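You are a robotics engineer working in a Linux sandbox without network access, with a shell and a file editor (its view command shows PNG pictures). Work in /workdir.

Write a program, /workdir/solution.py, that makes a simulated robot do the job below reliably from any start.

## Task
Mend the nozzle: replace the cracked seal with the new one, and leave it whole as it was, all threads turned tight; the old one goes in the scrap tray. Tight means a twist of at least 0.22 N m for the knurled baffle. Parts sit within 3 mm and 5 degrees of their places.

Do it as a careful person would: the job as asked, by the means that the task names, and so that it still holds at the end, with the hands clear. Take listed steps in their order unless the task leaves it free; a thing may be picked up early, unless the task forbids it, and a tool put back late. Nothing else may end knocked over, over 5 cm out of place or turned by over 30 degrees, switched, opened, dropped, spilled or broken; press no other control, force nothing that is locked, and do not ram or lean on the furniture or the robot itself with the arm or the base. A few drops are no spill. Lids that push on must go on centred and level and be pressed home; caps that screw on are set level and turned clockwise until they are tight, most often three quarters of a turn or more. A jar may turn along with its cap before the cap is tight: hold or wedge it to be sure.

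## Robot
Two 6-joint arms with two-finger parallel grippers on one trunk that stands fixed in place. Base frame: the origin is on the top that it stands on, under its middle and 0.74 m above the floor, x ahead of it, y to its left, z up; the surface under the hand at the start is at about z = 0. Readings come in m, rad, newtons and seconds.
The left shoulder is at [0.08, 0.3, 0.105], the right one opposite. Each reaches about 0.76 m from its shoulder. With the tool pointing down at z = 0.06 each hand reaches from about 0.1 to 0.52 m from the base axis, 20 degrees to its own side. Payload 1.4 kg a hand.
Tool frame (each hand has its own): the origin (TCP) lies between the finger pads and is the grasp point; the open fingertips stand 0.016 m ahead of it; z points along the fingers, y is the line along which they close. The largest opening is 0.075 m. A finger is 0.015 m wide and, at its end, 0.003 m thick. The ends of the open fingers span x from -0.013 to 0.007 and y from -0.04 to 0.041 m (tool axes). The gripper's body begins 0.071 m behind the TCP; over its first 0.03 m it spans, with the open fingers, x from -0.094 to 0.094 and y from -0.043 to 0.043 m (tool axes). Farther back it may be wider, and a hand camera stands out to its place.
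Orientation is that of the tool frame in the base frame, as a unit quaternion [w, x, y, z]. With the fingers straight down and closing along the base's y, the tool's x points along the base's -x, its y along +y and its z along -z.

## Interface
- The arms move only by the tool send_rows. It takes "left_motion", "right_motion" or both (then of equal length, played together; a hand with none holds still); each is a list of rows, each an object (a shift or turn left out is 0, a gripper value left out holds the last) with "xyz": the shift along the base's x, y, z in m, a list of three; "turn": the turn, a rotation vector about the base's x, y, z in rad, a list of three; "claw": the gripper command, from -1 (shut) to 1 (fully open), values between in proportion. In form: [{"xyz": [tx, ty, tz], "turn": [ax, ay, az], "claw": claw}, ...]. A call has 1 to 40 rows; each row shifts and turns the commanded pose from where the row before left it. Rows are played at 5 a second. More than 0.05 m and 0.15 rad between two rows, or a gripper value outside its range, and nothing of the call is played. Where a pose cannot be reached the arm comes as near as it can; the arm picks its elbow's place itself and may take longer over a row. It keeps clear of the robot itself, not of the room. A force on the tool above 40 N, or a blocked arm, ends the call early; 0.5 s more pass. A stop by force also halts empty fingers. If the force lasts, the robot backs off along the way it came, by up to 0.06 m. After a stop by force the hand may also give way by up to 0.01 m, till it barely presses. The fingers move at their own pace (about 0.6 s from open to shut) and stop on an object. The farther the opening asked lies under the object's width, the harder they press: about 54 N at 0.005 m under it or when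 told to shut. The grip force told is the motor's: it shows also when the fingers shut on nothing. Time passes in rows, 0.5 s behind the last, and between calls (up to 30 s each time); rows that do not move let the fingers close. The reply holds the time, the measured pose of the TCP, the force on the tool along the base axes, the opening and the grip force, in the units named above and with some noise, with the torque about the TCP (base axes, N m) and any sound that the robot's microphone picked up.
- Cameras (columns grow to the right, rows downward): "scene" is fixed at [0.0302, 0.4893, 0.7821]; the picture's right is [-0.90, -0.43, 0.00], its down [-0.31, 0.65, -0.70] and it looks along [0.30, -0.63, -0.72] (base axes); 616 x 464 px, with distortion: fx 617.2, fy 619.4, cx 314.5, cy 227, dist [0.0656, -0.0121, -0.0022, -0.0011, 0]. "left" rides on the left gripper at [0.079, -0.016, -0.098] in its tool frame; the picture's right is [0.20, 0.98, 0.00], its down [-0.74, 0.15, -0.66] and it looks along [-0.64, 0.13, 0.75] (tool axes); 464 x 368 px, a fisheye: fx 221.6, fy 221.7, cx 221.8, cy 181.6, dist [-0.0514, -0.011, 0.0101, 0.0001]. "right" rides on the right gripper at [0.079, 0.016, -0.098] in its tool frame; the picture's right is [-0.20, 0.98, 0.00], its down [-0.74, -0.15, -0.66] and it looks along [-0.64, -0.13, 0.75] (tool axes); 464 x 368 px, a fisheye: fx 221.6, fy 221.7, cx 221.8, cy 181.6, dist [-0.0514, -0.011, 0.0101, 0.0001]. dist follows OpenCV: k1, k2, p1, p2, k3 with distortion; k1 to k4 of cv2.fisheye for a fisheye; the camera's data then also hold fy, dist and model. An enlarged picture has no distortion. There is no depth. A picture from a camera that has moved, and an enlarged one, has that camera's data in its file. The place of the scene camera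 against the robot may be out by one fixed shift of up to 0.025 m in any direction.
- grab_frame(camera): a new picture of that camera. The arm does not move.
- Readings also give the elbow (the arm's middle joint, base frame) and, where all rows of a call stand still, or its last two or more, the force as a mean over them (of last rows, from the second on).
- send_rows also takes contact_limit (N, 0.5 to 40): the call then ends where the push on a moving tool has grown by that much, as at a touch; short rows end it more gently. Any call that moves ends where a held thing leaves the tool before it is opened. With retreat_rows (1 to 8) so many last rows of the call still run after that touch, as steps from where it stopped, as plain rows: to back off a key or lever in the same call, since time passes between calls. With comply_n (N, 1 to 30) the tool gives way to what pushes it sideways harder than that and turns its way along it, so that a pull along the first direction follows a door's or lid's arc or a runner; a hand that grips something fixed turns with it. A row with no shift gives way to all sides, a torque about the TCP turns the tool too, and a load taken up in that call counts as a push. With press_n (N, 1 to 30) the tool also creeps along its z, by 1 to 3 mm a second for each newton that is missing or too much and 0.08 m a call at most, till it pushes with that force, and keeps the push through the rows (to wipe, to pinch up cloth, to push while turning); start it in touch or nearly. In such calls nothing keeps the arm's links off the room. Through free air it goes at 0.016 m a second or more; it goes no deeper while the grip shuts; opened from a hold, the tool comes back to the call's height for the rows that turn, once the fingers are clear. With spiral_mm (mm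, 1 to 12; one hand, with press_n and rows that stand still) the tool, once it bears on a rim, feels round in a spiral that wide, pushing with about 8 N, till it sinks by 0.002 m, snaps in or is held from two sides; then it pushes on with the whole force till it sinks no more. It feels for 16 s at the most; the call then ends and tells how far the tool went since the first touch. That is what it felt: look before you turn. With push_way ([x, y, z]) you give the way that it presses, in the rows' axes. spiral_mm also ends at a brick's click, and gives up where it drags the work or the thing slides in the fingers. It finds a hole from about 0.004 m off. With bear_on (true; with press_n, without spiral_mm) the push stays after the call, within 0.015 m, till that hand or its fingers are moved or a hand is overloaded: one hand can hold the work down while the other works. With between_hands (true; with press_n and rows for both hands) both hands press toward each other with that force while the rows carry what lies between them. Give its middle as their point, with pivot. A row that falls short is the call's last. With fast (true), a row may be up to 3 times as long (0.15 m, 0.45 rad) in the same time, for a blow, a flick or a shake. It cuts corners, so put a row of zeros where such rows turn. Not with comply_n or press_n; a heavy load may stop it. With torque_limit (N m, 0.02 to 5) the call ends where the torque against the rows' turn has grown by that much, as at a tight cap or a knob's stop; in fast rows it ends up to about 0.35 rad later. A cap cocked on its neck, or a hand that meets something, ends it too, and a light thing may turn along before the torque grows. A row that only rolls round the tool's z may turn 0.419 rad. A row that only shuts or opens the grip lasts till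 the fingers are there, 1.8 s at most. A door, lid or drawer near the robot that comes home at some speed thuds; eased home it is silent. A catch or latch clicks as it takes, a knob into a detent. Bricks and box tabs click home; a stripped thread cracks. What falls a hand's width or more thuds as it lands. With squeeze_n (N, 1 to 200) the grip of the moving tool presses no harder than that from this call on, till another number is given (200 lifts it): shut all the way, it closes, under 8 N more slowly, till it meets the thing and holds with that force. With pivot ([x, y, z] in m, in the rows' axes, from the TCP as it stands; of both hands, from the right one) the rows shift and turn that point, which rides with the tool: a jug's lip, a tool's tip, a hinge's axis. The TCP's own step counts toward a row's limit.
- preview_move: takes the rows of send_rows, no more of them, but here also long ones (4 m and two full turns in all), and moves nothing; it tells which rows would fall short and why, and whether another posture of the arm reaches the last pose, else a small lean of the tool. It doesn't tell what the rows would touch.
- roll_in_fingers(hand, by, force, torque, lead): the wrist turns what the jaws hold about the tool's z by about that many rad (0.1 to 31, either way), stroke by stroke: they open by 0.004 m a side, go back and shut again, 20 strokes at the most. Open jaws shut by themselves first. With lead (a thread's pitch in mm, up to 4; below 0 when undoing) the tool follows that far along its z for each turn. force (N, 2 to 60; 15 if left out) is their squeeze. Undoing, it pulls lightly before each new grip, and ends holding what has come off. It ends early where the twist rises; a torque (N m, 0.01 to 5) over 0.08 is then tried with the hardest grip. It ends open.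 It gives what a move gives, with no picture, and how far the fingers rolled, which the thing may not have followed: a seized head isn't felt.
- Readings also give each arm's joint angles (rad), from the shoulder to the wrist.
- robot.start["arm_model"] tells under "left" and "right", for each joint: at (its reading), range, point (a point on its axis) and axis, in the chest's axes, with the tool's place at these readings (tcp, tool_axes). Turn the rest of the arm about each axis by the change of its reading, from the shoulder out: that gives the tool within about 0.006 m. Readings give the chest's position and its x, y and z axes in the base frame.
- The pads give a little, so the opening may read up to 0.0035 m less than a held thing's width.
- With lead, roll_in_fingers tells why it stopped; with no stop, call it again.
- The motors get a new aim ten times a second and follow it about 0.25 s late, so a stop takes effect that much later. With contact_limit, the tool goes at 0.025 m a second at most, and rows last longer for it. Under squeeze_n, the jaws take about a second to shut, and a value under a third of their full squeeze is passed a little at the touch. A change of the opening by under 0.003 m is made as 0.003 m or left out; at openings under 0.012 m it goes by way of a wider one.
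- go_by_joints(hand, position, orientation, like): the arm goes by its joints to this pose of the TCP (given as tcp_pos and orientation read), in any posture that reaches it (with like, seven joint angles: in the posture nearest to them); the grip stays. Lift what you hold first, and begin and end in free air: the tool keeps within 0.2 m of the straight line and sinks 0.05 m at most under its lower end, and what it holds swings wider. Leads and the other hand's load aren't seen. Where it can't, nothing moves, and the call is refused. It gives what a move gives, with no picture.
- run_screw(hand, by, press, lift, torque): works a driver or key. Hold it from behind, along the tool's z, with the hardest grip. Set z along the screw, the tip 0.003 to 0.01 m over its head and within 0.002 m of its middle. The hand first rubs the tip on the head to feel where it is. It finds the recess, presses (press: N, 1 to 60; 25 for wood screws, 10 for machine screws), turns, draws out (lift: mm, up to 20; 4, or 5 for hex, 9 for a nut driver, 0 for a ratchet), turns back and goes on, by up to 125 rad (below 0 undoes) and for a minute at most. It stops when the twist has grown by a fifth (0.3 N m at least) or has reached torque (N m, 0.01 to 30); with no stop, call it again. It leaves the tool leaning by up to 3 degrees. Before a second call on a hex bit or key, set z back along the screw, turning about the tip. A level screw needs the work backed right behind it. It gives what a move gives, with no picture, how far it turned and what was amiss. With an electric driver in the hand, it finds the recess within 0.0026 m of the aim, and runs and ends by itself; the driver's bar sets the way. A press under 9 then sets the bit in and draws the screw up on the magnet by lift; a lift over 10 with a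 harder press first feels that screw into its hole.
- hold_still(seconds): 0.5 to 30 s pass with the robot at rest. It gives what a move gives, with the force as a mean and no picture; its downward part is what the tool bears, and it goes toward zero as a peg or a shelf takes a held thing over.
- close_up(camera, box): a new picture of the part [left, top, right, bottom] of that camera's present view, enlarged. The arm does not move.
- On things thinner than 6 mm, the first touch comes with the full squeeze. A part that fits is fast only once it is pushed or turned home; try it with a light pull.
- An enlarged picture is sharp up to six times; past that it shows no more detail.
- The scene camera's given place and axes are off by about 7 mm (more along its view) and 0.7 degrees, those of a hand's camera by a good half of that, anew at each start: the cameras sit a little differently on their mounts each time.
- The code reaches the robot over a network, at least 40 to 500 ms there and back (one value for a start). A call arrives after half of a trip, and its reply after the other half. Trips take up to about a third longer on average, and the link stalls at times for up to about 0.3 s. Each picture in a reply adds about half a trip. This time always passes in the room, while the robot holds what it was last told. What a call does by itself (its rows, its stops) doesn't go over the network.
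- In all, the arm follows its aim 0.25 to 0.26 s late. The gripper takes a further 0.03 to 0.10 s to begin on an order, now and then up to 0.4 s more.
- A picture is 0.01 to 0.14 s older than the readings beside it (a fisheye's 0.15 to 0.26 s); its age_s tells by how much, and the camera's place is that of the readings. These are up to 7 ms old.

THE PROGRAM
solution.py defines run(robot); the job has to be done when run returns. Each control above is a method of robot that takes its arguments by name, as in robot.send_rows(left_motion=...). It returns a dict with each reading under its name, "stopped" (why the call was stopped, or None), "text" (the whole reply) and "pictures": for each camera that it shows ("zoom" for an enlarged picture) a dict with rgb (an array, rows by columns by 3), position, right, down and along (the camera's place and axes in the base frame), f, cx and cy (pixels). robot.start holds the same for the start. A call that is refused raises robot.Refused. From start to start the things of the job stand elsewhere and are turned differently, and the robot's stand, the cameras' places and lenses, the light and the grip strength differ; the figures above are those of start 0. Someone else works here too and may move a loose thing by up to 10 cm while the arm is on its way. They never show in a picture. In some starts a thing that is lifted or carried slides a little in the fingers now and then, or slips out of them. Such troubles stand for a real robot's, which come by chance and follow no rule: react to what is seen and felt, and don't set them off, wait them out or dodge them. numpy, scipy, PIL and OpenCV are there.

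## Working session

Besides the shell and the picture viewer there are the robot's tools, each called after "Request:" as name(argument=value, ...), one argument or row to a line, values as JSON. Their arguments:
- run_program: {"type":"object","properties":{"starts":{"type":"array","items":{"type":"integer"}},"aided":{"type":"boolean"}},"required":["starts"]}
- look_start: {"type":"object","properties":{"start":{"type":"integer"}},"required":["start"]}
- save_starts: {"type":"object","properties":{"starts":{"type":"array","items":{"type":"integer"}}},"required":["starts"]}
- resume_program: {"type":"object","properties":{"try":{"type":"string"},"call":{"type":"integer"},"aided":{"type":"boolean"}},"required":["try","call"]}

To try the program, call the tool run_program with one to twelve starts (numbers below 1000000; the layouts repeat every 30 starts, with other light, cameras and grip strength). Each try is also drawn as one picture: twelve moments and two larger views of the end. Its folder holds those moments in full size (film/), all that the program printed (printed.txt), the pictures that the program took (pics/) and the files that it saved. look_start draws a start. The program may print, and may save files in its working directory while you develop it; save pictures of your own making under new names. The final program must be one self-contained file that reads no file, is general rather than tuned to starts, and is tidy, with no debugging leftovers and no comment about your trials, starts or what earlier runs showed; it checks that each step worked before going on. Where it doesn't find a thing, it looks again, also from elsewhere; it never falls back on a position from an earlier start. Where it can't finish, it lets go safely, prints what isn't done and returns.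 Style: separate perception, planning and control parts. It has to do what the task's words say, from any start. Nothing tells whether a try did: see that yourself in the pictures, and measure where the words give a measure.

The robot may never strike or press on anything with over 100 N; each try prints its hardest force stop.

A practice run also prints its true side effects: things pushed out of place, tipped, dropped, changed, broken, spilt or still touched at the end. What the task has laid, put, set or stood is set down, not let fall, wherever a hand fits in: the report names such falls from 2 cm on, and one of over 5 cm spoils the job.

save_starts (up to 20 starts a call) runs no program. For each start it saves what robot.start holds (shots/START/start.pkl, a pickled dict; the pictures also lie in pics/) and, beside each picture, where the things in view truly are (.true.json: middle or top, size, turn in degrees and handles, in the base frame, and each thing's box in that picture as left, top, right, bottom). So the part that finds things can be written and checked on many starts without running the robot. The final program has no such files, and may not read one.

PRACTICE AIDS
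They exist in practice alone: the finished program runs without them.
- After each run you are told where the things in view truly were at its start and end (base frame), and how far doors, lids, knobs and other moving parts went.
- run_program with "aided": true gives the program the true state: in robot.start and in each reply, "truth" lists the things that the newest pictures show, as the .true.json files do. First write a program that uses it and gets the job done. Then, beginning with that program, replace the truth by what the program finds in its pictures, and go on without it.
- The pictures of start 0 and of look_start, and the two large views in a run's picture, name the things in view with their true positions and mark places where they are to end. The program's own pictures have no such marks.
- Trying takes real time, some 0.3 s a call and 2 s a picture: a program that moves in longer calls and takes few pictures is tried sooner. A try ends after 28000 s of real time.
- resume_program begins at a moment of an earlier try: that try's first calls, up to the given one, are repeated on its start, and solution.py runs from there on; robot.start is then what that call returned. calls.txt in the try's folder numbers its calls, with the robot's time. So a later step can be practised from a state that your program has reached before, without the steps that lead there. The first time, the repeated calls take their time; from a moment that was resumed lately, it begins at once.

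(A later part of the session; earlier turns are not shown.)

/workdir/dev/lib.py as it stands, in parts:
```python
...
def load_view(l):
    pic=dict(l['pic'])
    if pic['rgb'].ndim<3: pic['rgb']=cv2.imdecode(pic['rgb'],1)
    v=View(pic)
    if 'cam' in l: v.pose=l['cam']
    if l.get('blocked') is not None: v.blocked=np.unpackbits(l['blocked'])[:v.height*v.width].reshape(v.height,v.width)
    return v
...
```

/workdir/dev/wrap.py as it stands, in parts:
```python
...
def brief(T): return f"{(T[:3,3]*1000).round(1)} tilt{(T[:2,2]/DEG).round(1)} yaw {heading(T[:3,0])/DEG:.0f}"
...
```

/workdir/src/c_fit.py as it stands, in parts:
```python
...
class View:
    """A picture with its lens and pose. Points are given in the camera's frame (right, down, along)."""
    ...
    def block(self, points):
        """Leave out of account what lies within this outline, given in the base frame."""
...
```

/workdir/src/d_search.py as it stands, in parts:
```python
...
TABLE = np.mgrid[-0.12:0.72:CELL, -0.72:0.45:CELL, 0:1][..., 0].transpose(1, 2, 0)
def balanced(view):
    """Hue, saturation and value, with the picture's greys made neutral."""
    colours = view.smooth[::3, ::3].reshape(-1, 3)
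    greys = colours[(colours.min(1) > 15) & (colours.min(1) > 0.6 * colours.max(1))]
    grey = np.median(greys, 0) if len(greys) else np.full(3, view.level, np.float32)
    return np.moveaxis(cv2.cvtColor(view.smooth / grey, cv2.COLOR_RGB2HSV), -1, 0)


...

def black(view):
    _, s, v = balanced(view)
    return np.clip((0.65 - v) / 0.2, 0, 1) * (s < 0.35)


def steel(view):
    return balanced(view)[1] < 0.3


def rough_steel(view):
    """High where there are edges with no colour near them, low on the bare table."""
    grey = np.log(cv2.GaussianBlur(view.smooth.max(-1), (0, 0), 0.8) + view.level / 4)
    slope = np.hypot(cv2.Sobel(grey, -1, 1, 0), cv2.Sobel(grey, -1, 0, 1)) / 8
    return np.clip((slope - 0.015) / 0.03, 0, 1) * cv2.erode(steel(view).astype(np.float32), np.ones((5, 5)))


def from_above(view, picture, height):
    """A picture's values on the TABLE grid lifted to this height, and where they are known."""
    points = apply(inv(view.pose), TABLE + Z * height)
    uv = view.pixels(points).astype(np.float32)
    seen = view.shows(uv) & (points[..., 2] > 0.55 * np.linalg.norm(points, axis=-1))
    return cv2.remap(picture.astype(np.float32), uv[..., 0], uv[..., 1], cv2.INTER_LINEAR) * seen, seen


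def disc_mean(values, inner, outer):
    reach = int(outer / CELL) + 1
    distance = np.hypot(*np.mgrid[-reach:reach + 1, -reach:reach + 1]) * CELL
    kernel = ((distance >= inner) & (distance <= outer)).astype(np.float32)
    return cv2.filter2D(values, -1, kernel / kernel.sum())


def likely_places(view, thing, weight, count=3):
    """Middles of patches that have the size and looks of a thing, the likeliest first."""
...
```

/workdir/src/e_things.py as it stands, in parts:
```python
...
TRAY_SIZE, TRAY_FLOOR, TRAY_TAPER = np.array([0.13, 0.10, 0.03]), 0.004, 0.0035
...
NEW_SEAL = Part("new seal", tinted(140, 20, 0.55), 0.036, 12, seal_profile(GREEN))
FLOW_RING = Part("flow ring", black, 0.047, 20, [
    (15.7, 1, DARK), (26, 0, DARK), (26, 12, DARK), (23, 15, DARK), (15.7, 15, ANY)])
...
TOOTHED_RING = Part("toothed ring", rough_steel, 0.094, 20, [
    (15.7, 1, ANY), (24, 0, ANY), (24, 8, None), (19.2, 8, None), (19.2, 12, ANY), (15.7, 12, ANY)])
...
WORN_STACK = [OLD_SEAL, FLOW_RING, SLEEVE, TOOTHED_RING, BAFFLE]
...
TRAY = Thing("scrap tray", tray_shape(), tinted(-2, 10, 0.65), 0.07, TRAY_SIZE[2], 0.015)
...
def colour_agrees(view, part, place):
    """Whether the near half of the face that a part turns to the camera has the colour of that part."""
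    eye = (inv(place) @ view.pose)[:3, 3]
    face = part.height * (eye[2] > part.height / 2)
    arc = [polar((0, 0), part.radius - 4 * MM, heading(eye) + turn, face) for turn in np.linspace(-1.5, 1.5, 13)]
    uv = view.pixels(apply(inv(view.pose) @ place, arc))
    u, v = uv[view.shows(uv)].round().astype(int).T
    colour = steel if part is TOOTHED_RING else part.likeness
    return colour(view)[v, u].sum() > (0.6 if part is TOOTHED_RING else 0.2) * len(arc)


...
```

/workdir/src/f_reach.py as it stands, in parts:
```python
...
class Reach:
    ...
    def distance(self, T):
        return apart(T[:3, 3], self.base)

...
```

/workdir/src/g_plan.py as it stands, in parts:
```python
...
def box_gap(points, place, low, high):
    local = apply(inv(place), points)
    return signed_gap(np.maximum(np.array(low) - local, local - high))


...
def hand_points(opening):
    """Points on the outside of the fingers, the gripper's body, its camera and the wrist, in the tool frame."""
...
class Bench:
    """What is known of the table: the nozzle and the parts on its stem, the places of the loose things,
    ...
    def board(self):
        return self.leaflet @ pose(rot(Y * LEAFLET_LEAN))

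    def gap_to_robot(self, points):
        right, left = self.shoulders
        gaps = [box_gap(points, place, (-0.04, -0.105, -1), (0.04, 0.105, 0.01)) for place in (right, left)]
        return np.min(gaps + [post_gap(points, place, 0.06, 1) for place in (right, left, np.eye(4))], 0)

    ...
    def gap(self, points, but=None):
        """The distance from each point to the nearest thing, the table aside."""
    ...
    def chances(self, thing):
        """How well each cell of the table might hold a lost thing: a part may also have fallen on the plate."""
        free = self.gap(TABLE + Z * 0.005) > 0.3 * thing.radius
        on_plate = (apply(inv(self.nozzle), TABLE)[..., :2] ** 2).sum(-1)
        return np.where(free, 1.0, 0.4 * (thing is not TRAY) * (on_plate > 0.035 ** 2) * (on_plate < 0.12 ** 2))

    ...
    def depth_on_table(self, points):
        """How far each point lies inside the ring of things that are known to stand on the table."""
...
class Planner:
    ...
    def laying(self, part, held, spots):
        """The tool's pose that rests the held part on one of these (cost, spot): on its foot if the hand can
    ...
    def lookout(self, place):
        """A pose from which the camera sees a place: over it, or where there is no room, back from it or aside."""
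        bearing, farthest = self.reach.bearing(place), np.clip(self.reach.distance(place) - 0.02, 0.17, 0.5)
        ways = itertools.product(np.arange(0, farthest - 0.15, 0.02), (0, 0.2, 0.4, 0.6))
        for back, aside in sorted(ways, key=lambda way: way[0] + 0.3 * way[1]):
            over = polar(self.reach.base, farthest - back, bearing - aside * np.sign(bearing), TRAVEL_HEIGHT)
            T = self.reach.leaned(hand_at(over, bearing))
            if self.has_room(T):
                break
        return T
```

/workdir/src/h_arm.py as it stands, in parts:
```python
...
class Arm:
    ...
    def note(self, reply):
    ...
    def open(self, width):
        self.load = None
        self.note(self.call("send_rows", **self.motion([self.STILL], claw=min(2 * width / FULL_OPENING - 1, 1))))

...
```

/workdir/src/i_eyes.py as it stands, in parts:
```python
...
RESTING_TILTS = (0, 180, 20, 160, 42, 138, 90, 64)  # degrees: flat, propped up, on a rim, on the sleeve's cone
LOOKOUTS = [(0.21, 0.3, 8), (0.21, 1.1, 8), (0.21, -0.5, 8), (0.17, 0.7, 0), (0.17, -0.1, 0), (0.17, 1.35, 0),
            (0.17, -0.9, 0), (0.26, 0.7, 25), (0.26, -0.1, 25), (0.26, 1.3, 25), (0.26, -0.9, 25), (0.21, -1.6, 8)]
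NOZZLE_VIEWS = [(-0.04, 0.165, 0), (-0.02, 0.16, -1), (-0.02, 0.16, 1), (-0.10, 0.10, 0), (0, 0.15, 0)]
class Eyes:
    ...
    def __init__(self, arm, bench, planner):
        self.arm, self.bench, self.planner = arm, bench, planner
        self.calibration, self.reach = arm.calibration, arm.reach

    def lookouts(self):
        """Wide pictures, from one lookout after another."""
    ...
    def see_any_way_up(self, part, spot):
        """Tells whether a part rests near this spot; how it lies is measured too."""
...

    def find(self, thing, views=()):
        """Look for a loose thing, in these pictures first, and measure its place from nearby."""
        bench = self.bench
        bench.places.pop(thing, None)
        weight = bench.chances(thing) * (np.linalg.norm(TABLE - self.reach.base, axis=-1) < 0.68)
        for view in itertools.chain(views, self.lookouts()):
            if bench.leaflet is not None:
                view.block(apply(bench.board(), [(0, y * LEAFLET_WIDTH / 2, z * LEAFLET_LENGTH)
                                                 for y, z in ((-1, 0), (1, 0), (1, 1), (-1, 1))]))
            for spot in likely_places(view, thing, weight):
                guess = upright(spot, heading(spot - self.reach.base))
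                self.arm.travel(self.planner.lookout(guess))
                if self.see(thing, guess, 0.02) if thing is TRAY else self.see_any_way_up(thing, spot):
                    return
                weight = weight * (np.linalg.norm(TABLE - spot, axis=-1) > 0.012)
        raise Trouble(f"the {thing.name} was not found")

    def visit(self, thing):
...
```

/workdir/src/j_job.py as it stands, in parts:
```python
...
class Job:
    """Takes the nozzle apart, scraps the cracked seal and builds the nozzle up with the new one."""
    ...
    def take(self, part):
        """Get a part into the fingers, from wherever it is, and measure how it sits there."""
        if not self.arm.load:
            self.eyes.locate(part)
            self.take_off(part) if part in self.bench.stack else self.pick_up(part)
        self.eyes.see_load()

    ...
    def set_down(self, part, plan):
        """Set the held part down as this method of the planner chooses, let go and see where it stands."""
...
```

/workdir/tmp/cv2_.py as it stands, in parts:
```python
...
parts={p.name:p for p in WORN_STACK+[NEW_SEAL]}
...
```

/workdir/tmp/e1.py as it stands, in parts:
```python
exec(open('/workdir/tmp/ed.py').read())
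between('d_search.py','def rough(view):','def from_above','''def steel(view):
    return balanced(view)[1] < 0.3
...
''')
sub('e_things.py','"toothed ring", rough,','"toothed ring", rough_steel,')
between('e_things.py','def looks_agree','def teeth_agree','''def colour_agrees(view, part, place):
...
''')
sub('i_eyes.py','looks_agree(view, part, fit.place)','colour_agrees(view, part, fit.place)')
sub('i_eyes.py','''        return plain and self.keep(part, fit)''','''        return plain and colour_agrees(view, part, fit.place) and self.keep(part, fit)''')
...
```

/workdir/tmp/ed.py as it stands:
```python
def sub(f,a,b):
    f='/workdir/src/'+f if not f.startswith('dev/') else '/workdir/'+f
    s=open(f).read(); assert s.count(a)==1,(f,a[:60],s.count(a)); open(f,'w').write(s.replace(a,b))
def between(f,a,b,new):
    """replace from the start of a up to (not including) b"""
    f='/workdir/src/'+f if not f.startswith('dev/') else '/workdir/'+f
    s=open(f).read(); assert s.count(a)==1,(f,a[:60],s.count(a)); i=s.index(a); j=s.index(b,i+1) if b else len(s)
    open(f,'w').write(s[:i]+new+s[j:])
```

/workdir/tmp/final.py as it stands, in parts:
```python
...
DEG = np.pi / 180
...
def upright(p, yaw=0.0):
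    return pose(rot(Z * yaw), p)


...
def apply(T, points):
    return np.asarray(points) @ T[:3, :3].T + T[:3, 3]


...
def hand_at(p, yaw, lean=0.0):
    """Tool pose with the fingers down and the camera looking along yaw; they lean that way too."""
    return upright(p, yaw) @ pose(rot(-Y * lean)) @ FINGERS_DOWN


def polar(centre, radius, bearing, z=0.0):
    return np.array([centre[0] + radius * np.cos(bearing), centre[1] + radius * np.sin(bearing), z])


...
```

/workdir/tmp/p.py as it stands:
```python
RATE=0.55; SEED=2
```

```bash
cd /workdir; cat > tmp/bl.py <<'E'
exec(open('/workdir/dev/lib.py').read())
base=np.array([.08,-.3,0]); B=Bench([base,np.array([.08,.3,0])])
for r in (.17,.175,.18,.185,.19): print(r,[round(B.gap_to_robot(apply(hand_at(polar(base,r,b,.19),b),hand_points(.075))).min()*1000) for b in (-.9,0,.7,1.35,1.7)])
def mk(a,w):
    def f(view):
        _,s,v=balanced(view); return np.clip((a-v)/w,0,1)*(s<.35)
    return f
opts={'old':mk(.65,.2),'.8/.2':mk(.8,.2),'.85/.2':mk(.85,.2),'.9/.3':mk(.9,.3),'.9/.15':mk(.9,.15)}
res={k:[] for k in opts}; parts={p.name:p for p in WORN_STACK+[NEW_SEAL]}
def rate(v,c,weight):
    out={}
    for k,f in opts.items():
        FLOW_RING.likeness=f; P=likely_places(v,FLOW_RING,weight,8)
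        values,_=from_above(v,f(v),FLOW_RING.level); m=disc_mean(values,0,.026)-disc_mean(values,.034,.051)
        out[k]=(next((i for i,p in enumerate(P) if np.hypot(*(p-c)[:2])<.025),9),m[np.linalg.norm(TABLE-c*[1,1,0],axis=-1)<.02].max())
    return out
for d in sorted(glob.glob('/workdir/runs/0[34]*/log.pkl')):
    if int(d[14:17])<35: continue
    L=pickle.load(open(d,'rb')); n=0; noz=None
    for l in L:
        noz=next((f['place'] for f in l['fits'] if f['name']=='nozzle'),noz)
        t=l['truth'].get('flow ring')
        if not t or t['centre'][2]>.03 or noz is None or l['load'] or n>=8: continue
        v=load_view(l)
        if (v.width,v.height)!=(464,368): continue
        c=np.array(t['centre']); _,seen=from_above(v,v.smooth[...,0],.009)
        if seen[np.linalg.norm(TABLE-c*[1,1,0],axis=-1)<.026].mean()<.95: continue
        B.nozzle=noz; B.stack=[]; B.places={parts[k]:upright(np.array(x['centre'])*[1,1,0]) for k,x in l['truth'].items() if k in parts and k!='flow ring' and x['centre'][2]<.03}
        lf=l['truth'].get('leaflet'); B.leaflet=None
        if lf:
            yaw=(lf['yaw']+90)*DEG; B.leaflet=upright(polar(np.array(lf['centre']),-.095,yaw,0)*[1,1,0],yaw)
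            v.block(apply(B.board(),[(0,y*.21,z*.3) for y,z in((-1,0),(1,0),(1,1),(-1,1))]))
        n+=1
        for k,x in rate(v,c,B.chances(FLOW_RING)*(np.linalg.norm(TABLE-base,axis=-1)<.68)).items(): res[k].append(x)
for k,A in res.items():
    A=np.array(A); print(k,len(A),'first',(A[:,0]==0).mean().round(2),'top3',(A[:,0]<3).mean().round(2),'merit',np.percentile(A[:,1],[0,5,25,50]).round(2))
P=sorted(glob.glob('runs/046_start3002/pics/*.png'))
for k in (73,105):
    j=json.load(open(P[k][:-3]+'json')); j['rgb']=cv2.imread(P[k])[:,:,::-1].copy()
    print(k,{a:round(float(b[1]),2) for a,b in rate(View(j),np.array([.114,-.168,0]),1.0).items()})
E
timeout 560 python3 tmp/bl.py
```

```text
0.17 [8, 8, 8, 8, -17]
0.175 [13, 13, 13, 13, -22]
0.18 [18, 18, 18, 18, -27]
0.185 [23, 23, 23, 21, -32]
0.19 [28, 28, 28, 22, -37]
old 66 first 0.85 top3 0.92 merit [0.11 0.14 0.53 0.7 ]
.8/.2 66 first 0.97 top3 1.0 merit [0.46 0.51 0.7  0.88]
.85/.2 66 first 0.97 top3 0.98 merit [0.52 0.6  0.69 0.88]
.9/.3 66 first 0.97 top3 1.0 merit [0.54 0.58 0.68 0.85]
.9/.15 66 first 0.91 top3 0.98 merit [0.48 0.54 0.65 0.85]
73 {'old': 0.28, '.8/.2': 0.75, '.85/.2': 0.87, '.9/.3': 0.83, '.9/.15': 0.97}
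105 {'old': 0.29, '.8/.2': 0.77, '.85/.2': 0.88, '.9/.3': 0.82, '.9/.15': 0.93}
```

```bash
cd /workdir; python3 - <<'E'
exec(open('/workdir/tmp/ed.py').read())
between('d_search.py','def black(view):','def rough_steel','''def black(view):
    """Darker than the table: from straight above, black rubber shines grey."""
    _, s, v = balanced(view)
    return np.clip((0.9 - v) / 0.3, 0, 1) * (s < 0.35)


def colourless(view):
    return balanced(view)[1] < 0.3


''')
sub('d_search.py','cv2.erode(steel(view).astype','cv2.erode(colourless(view).astype')
sub('e_things.py','''    colour = steel if part is TOOTHED_RING else part.likeness
    return colour(view)[v, u].sum() > (0.6 if part is TOOTHED_RING else 0.2) * len(arc)
''','''    colour, share = (colourless, 0.6) if part in (FLOW_RING, TOOTHED_RING) else (part.likeness, 0.2)
    return colour(view)[v, u].sum() > share * len(arc)
''')
sub('i_eyes.py','''(0.17, 0.7, 0), (0.17, -0.1, 0), (0.17, 1.35, 0),
            (0.17, -0.9, 0),''','''(0.18, 0.7, 0), (0.18, -0.1, 0), (0.18, 1.35, 0),
            (0.18, -0.9, 0),''')
sub('g_plan.py','0.02, 0.17, 0.5)','0.02, 0.18, 0.5)')
sub('g_plan.py','farthest - 0.15, 0.02)','farthest - 0.175, 0.02)')
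sub('i_eyes.py','''        self.calibration, self.reach = arm.calibration, arm.reach
''','''        self.calibration, self.reach = arm.calibration, arm.reach
        self.in_vain = []
''')
between('i_eyes.py','    def find(self, thing, views=()):','        for view in itertools.chain','''    def find(self, thing, views=()):
        """Look for a loose thing, in these pictures first, and measure its place from nearby. If the search
        has to be repeated, the spots that were visited in vain come last."""
        bench = self.bench
        bench.places.pop(thing, None)
        weight = bench.chances(thing) * (np.linalg.norm(TABLE - self.reach.base, axis=-1) < 0.68)
        for spot in self.in_vain:
            weight = weight * np.where(np.linalg.norm(TABLE - spot, axis=-1) < 0.025, 0.4, 1)
''')
sub('i_eyes.py','''self.see_any_way_up(thing, spot):
                    return
''','''self.see_any_way_up(thing, spot):
                    self.in_vain.clear()
                    return
                self.in_vain.append(spot)
''')
E
awk 'length>120' src/*.py; grep -n "steel" src/*.py
cat > dev/t8.py <<'E'
# shift parked parts by up to 10 cm without telling the bench
LIMIT[0]=3500
def _shuffle():
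    put_on=Job.put_on; done=set()
    def g(job,part):
        b,arm,pl=job.bench,job.arm,job.planner
        if part not in done and part in b.places and not arm.load:
            done.add(part); rng=np.random.default_rng(int(abs(arm.q.sum())*1e6)+SEED); old=b.places[part]
            try:
                job.take(part)
                S=TABLE[::2,::2].reshape(-1,3); d=np.linalg.norm((S-old[:3,3])[:,:2],axis=1); S=S[(d>.05)&(d<.1)]
                ok=(b.gap(S+Z*.005)-part.radius>.003)&(b.depth_on_table(S)>0)&(box_gap(S,b.places[TRAY],-TRAY_SIZE/2,TRAY_SIZE/2)>part.radius)
                S=S[ok]; cost=rng.random(len(S))*.06+(b.gap_to_robot(S) if rng.random()<.65 else b.gap(S+Z*.005))
                spots=[(30*cost[i],S[i]) for i in np.argsort(cost)[:240:6]]
                job.set_down(part,lambda p,h:pl.laying(p,h,spots))
                note('>>>> moved',part.name,brief(old),'->',brief(b.places[part]),'robot gap',round(float(b.gap_to_robot(b.places[part][:3,3]))*1000),'r',round(pl.reach.distance(b.places[part])*1000))
                b.places[part]=old
            except Trouble as e:
                note('>>>> move failed',e); raise
        return put_on(job,part)
    Job.put_on=g
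_shuffle()
E
echo "SEED=1" > tmp/p.py; ./mk.sh tmp/p.py dev/t8.py; rm -rf bak/src_v9; cp -r src bak/src_v9
```

```text
src/d_search.py:41:def rough_steel(view):
src/e_things.py:58:TOOTHED_RING = Part("toothed ring", rough_steel, 0.094, 20, [
```

Request:
run_program(
  starts=[3002,3001,3005,3008,3018,3027],
  aided=true,
)

```text
start 3002: the program ran to its end; ended at 1205 s after 575 calls; force stops 0; side effects: none; picture: runs/047_start3002/film.png
truly, at the start (base frame, m): new seal middle [0.267, 0.148, 0.006], turned -107.0 degrees; flow ring middle [0.28, -0.065, 0.054], turned -90.0 degrees; pattern sleeve middle [0.28, -0.065, 0.078], turned -90.0 degrees; toothed ring middle [0.28, -0.065, 0.1], turned -90.0 degrees; knurled baffle middle [0.28, -0.065, 0.114], turned -90.0 degrees; cracked seal middle [0.28, -0.065, 0.042], turned -90.0 degrees; scrap tray top [0.285, -0.305, 0.004], turned -90.0 degrees; scrap tray middle [0.285, -0.305, 0.015], turned -90.0 degrees; leaflet middle [0.501, 0.031, 0.133], turned -101.0 degrees
truly, at the end (base frame, m): new seal middle [0.279, -0.066, 0.041], turned 62.0 degrees; flow ring middle [0.28, -0.066, 0.054], turned -50.0 degrees; pattern sleeve middle [0.28, -0.066, 0.078], turned 1.0 degrees; toothed ring middle [0.279, -0.065, 0.1], turned -58.0 degrees; knurled baffle middle [0.28, -0.065, 0.114], turned -21.0 degrees; cracked seal middle [0.284, -0.306, 0.01], turned -137.0 degrees; scrap tray top [0.285, -0.305, 0.004], turned -90.0 degrees; scrap tray middle [0.285, -0.305, 0.015], turned -90.0 degrees; gauge rest middle [0.325, 0.8, 0.01], turned -90.0 degrees; leaflet middle [0.501, 0.031, 0.133], turned -101.0 degrees
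Trying to put on the new seal: the new seal is no longer where it was.
Trying to put on the flow ring: the flow ring is no longer where it was.
Trying to put on the pattern sleeve: the pattern sleeve is no longer where it was.
Trying to put on the toothed ring: the toothed ring is no longer where it was.
Trying to put on the toothed ring: the fingers do not get round the toothed ring.
Trying to put on the knurled baffle: the knurled baffle is no longer where it was.
The nozzle is mended.
calls 575 pics 138 sim 1204 cpu 155

start 3001: the program ran to its end; ended at 936 s after 511 calls; force stops 0; side effects: none; picture: runs/047_start3001/film.png
truly, at the start (base frame, m): new seal middle [0.228, -0.201, 0.006], turned 118.0 degrees; flow ring middle [0.315, -0.131, 0.054], turned -45.0 degrees; pattern sleeve middle [0.315, -0.131, 0.078], turned -45.0 degrees; toothed ring middle [0.315, -0.131, 0.1], turned -45.0 degrees; knurled baffle middle [0.315, -0.131, 0.114], turned -45.0 degrees; cracked seal middle [0.315, -0.131, 0.042], turned -45.0 degrees; scrap tray top [0.488, -0.297, 0.004], turned -45.0 degrees; scrap tray middle [0.488, -0.297, 0.015], turned -45.0 degrees; leaflet middle [0.479, 0.11, 0.133], turned -60.0 degrees
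truly, at the end (base frame, m): new seal middle [0.315, -0.131, 0.041], turned -161.0 degrees; flow ring middle [0.316, -0.131, 0.054], turned 17.0 degrees; pattern sleeve middle [0.316, -0.131, 0.078], turned -11.0 degrees; toothed ring middle [0.315, -0.131, 0.1], turned -72.0 degrees; knurled baffle middle [0.315, -0.131, 0.114], turned -48.0 degrees; cracked seal middle [0.489, -0.296, 0.01], turned -45.0 degrees; scrap tray top [0.488, -0.297, 0.004], turned -45.0 degrees; scrap tray middle [0.488, -0.297, 0.015], turned -45.0 degrees
Trying to put on the new seal: the new seal is no longer where it was.
Trying to put on the new seal: the new seal is not between the fingers.
Trying to put on the flow ring: the flow ring is no longer where it was.
Trying to put on the pattern sleeve: the pattern sleeve is no longer where it was.
Trying to put on the toothed ring: the toothed ring is no longer where it was.
Trying to put on the knurled baffle: the knurled baffle is no longer where it was.
The nozzle is mended.
calls 511 pics 133 sim 936 cpu 120

start 3005: the program ran to its end; ended at 1021 s after 515 calls; force stops 0; side effects: none; picture: runs/047_start3005/film.png
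truly, at the start (base frame, m): new seal middle [0.262, 0.13, 0.006], turned 153.0 degrees; flow ring middle [0.23, -0.115, 0.054], turned -90.0 degrees; pattern sleeve middle [0.23, -0.115, 0.078], turned -90.0 degrees; toothed ring middle [0.23, -0.115, 0.1], turned -90.0 degrees; knurled baffle middle [0.23, -0.115, 0.114], turned -90.0 degrees; cracked seal middle [0.23, -0.115, 0.042], turned -90.0 degrees; scrap tray top [0.235, -0.355, 0.004], turned -90.0 degrees; scrap tray middle [0.235, -0.355, 0.015], turned -90.0 degrees; leaflet middle [0.542, -0.044, 0.133], turned -81.0 degrees
truly, at the end (base frame, m): new seal middle [0.23, -0.116, 0.041], turned -155.0 degrees; flow ring middle [0.229, -0.116, 0.054], turned -89.0 degrees; pattern sleeve middle [0.229, -0.115, 0.078], turned -59.0 degrees; toothed ring middle [0.229, -0.116, 0.1], turned -32.0 degrees; knurled baffle middle [0.23, -0.115, 0.114], turned -121.0 degrees; cracked seal middle [0.232, -0.355, 0.01], turned -136.0 degrees; scrap tray top [0.235, -0.355, 0.004], turned -90.0 degrees; scrap tray middle [0.235, -0.355, 0.015], turned -90.0 degrees; gauge rest middle [0.275, 0.75, 0.01], turned -90.0 degrees; leaflet middle [0.542, -0.044, 0.133], turned -81.0 degrees
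Trying to put on the new seal: the new seal is no longer where it was.
Trying to put on the flow ring: the flow ring is no longer where it was.
Trying to put on the pattern sleeve: the pattern sleeve is no longer where it was.
Trying to put on the toothed ring: the toothed ring is no longer where it was.
Trying to put on the knurled baffle: the knurled baffle is no longer where it was.
The nozzle is mended.
calls 515 pics 127 sim 1021 cpu 124

start 3008: the program ran to its end; ended at 924 s after 544 calls; force stops 0; side effects: none; picture: runs/047_start3008/film.png
truly, at the start (base frame, m): new seal middle [0.31, -0.124, 0.006], turned -119.0 degrees; flow ring middle [0.23, -0.065, 0.054], turned -90.0 degrees; pattern sleeve middle [0.23, -0.065, 0.078], turned -90.0 degrees; toothed ring middle [0.23, -0.065, 0.1], turned -90.0 degrees; knurled baffle middle [0.23, -0.065, 0.114], turned -90.0 degrees; cracked seal middle [0.23, -0.065, 0.042], turned -90.0 degrees; scrap tray top [0.235, -0.305, 0.004], turned -90.0 degrees; scrap tray middle [0.235, -0.305, 0.015], turned -90.0 degrees; leaflet middle [0.514, -0.054, 0.133], turned -108.0 degrees
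truly, at the end (base frame, m): new seal middle [0.229, -0.065, 0.041], turned -6.0 degrees; flow ring middle [0.23, -0.066, 0.054], turned -114.0 degrees; pattern sleeve middle [0.23, -0.066, 0.078], turned -56.0 degrees; toothed ring middle [0.23, -0.066, 0.1], turned -89.0 degrees; knurled baffle middle [0.23, -0.065, 0.114], turned -89.0 degrees; cracked seal middle [0.231, -0.315, 0.01], turned -139.0 degrees; scrap tray top [0.234, -0.313, 0.004], turned -90.0 degrees; scrap tray middle [0.234, -0.313, 0.015], turned -90.0 degrees; leaflet middle [0.514, -0.054, 0.133], turned -108.0 degrees; gauge rest middle [0.275, 0.8, 0.01], turned -90.0 degrees
Trying to put on the new seal: the new seal is no longer where it was.
Trying to put on the flow ring: the flow ring is no longer where it was.
Trying to put on the pattern sleeve: the pattern sleeve is no longer where it was.
Trying to put on the toothed ring: the toothed ring is no longer where it was.
Trying to put on the knurled baffle: the knurled baffle is no longer where it was.
The nozzle is mended.
calls 544 pics 131 sim 924 cpu 121

start 3018: the program ran to its end; ended at 968 s after 513 calls; force stops 0; side effects: none; picture: runs/047_start3018/film.png
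truly, at the start (base frame, m): new seal middle [0.169, -0.072, 0.006], turned 105.0 degrees; flow ring middle [0.315, -0.131, 0.054], turned -45.0 degrees; pattern sleeve middle [0.315, -0.131, 0.078], turned -45.0 degrees; toothed ring middle [0.315, -0.131, 0.1], turned -45.0 degrees; knurled baffle middle [0.315, -0.131, 0.114], turned -45.0 degrees; cracked seal middle [0.315, -0.131, 0.042], turned -45.0 degrees; scrap tray top [0.488, -0.297, 0.004], turned -45.0 degrees; scrap tray middle [0.488, -0.297, 0.015], turned -45.0 degrees; leaflet middle [0.511, 0.125, 0.133], turned -46.0 degrees
truly, at the end (base frame, m): new seal middle [0.315, -0.131, 0.041], turned 169.0 degrees; flow ring middle [0.315, -0.132, 0.054], turned -43.0 degrees; pattern sleeve middle [0.314, -0.13, 0.078], turned -74.0 degrees; toothed ring middle [0.314, -0.131, 0.1], turned -58.0 degrees; knurled baffle middle [0.315, -0.131, 0.114], turned -34.0 degrees; cracked seal middle [0.489, -0.301, 0.01], turned -48.0 degrees; scrap tray top [0.49, -0.301, 0.004], turned -45.0 degrees; scrap tray middle [0.49, -0.301, 0.015], turned -45.0 degrees
Trying to put on the new seal: the new seal is no longer where it was.
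Trying to put on the flow ring: the flow ring is no longer where it was.
Trying to put on the pattern sleeve: the pattern sleeve is no longer where it was.
Trying to put on the toothed ring: the toothed ring is no longer where it was.
Trying to put on the knurled baffle: the knurled baffle is no longer where it was.
The nozzle is mended.
calls 513 pics 127 sim 967 cpu 110

start 3027: the program ran to its end; ended at 950 s after 541 calls; force stops 0; side effects: none; picture: runs/047_start3027/film.png
truly, at the start (base frame, m): new seal middle [0.243, 0.051, 0.006], turned 12.0 degrees; flow ring middle [0.28, -0.165, 0.054], turned -90.0 degrees; pattern sleeve middle [0.28, -0.165, 0.078], turned -90.0 degrees; toothed ring middle [0.28, -0.165, 0.1], turned -90.0 degrees; knurled baffle middle [0.28, -0.165, 0.114], turned -90.0 degrees; cracked seal middle [0.28, -0.165, 0.042], turned -90.0 degrees; scrap tray top [0.285, -0.405, 0.004], turned -90.0 degrees; scrap tray middle [0.285, -0.405, 0.015], turned -90.0 degrees; leaflet middle [0.529, -0.086, 0.133], turned -106.0 degrees; gauge rest middle [0.325, 0.7, 0.01], turned -90.0 degrees
truly, at the end (base frame, m): new seal middle [0.279, -0.165, 0.041], turned 135.0 degrees; flow ring middle [0.281, -0.165, 0.054], turned -4.0 degrees; pattern sleeve middle [0.281, -0.165, 0.078], turned -65.0 degrees; toothed ring middle [0.28, -0.166, 0.1], turned -30.0 degrees; knurled baffle middle [0.28, -0.165, 0.114], turned -125.0 degrees; cracked seal middle [0.282, -0.409, 0.01], turned -122.0 degrees; scrap tray top [0.284, -0.409, 0.004], turned -90.0 degrees; scrap tray middle [0.284, -0.409, 0.015], turned -90.0 degrees; leaflet middle [0.529, -0.086, 0.133], turned -106.0 degrees; gauge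 rest middle [0.325, 0.7, 0.01], turned -90.0 degrees; inlet strainer middle [0.235, 0.84, 0.015], turned -90.0 degrees
Trying to put on the new seal: the new seal is no longer where it was.
Trying to put on the new seal: the new seal is no longer where it was.
Trying to put on the flow ring: the flow ring is no longer where it was.
Trying to put on the pattern sleeve: the pattern sleeve is no longer where it was.
Trying to put on the toothed ring: the toothed ring is no longer where it was.
Trying to put on the knurled baffle: the knurled baffle is no longer where it was.
The nozzle is mended.
calls 541 pics 135 sim 950 cpu 117
```

```bash
cd /workdir && ls src bak | head -80 && diff -r src bak/src_v9 && echo same; awk 'length>120' src/*.py | head; cat src/*.py > solution.py && cp solution.py bak/solution_048.py && wc -l solution.py && python -m py_compile solution.py && grep -n -i "truth\|open(\|pickle\|imwrite\|\.save(\|start [0-9]\|trial\|debug" solution.py
```

```text
bak:
solution_034.py
solution_040.py
solution_043.py
src_v1
src_v2
src_v3
src_v4
src_v5
src_v6
src_v7
src_v8
src_v9

src:
a_geometry.py
b_shapes.py
c_fit.py
d_search.py
e_things.py
f_reach.py
g_plan.py
h_arm.py
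i_eyes.py
j_job.py
same
1777 solution.py
1206:    def open(self, width):
1218:            self.open(part.opening)
1517:            arm.open(part.opening)
1588:            arm.open(part.opening)
1604:        arm.open(part.opening)
1624:        arm.open(part.opening)
1669:            arm.open(part.opening)
1692:        arm.open(part.opening)
1707:        arm.open(part.opening)
1742:        arm.open(2 * part.radius + 0.012)
1760:        arm.open(part.opening)
```

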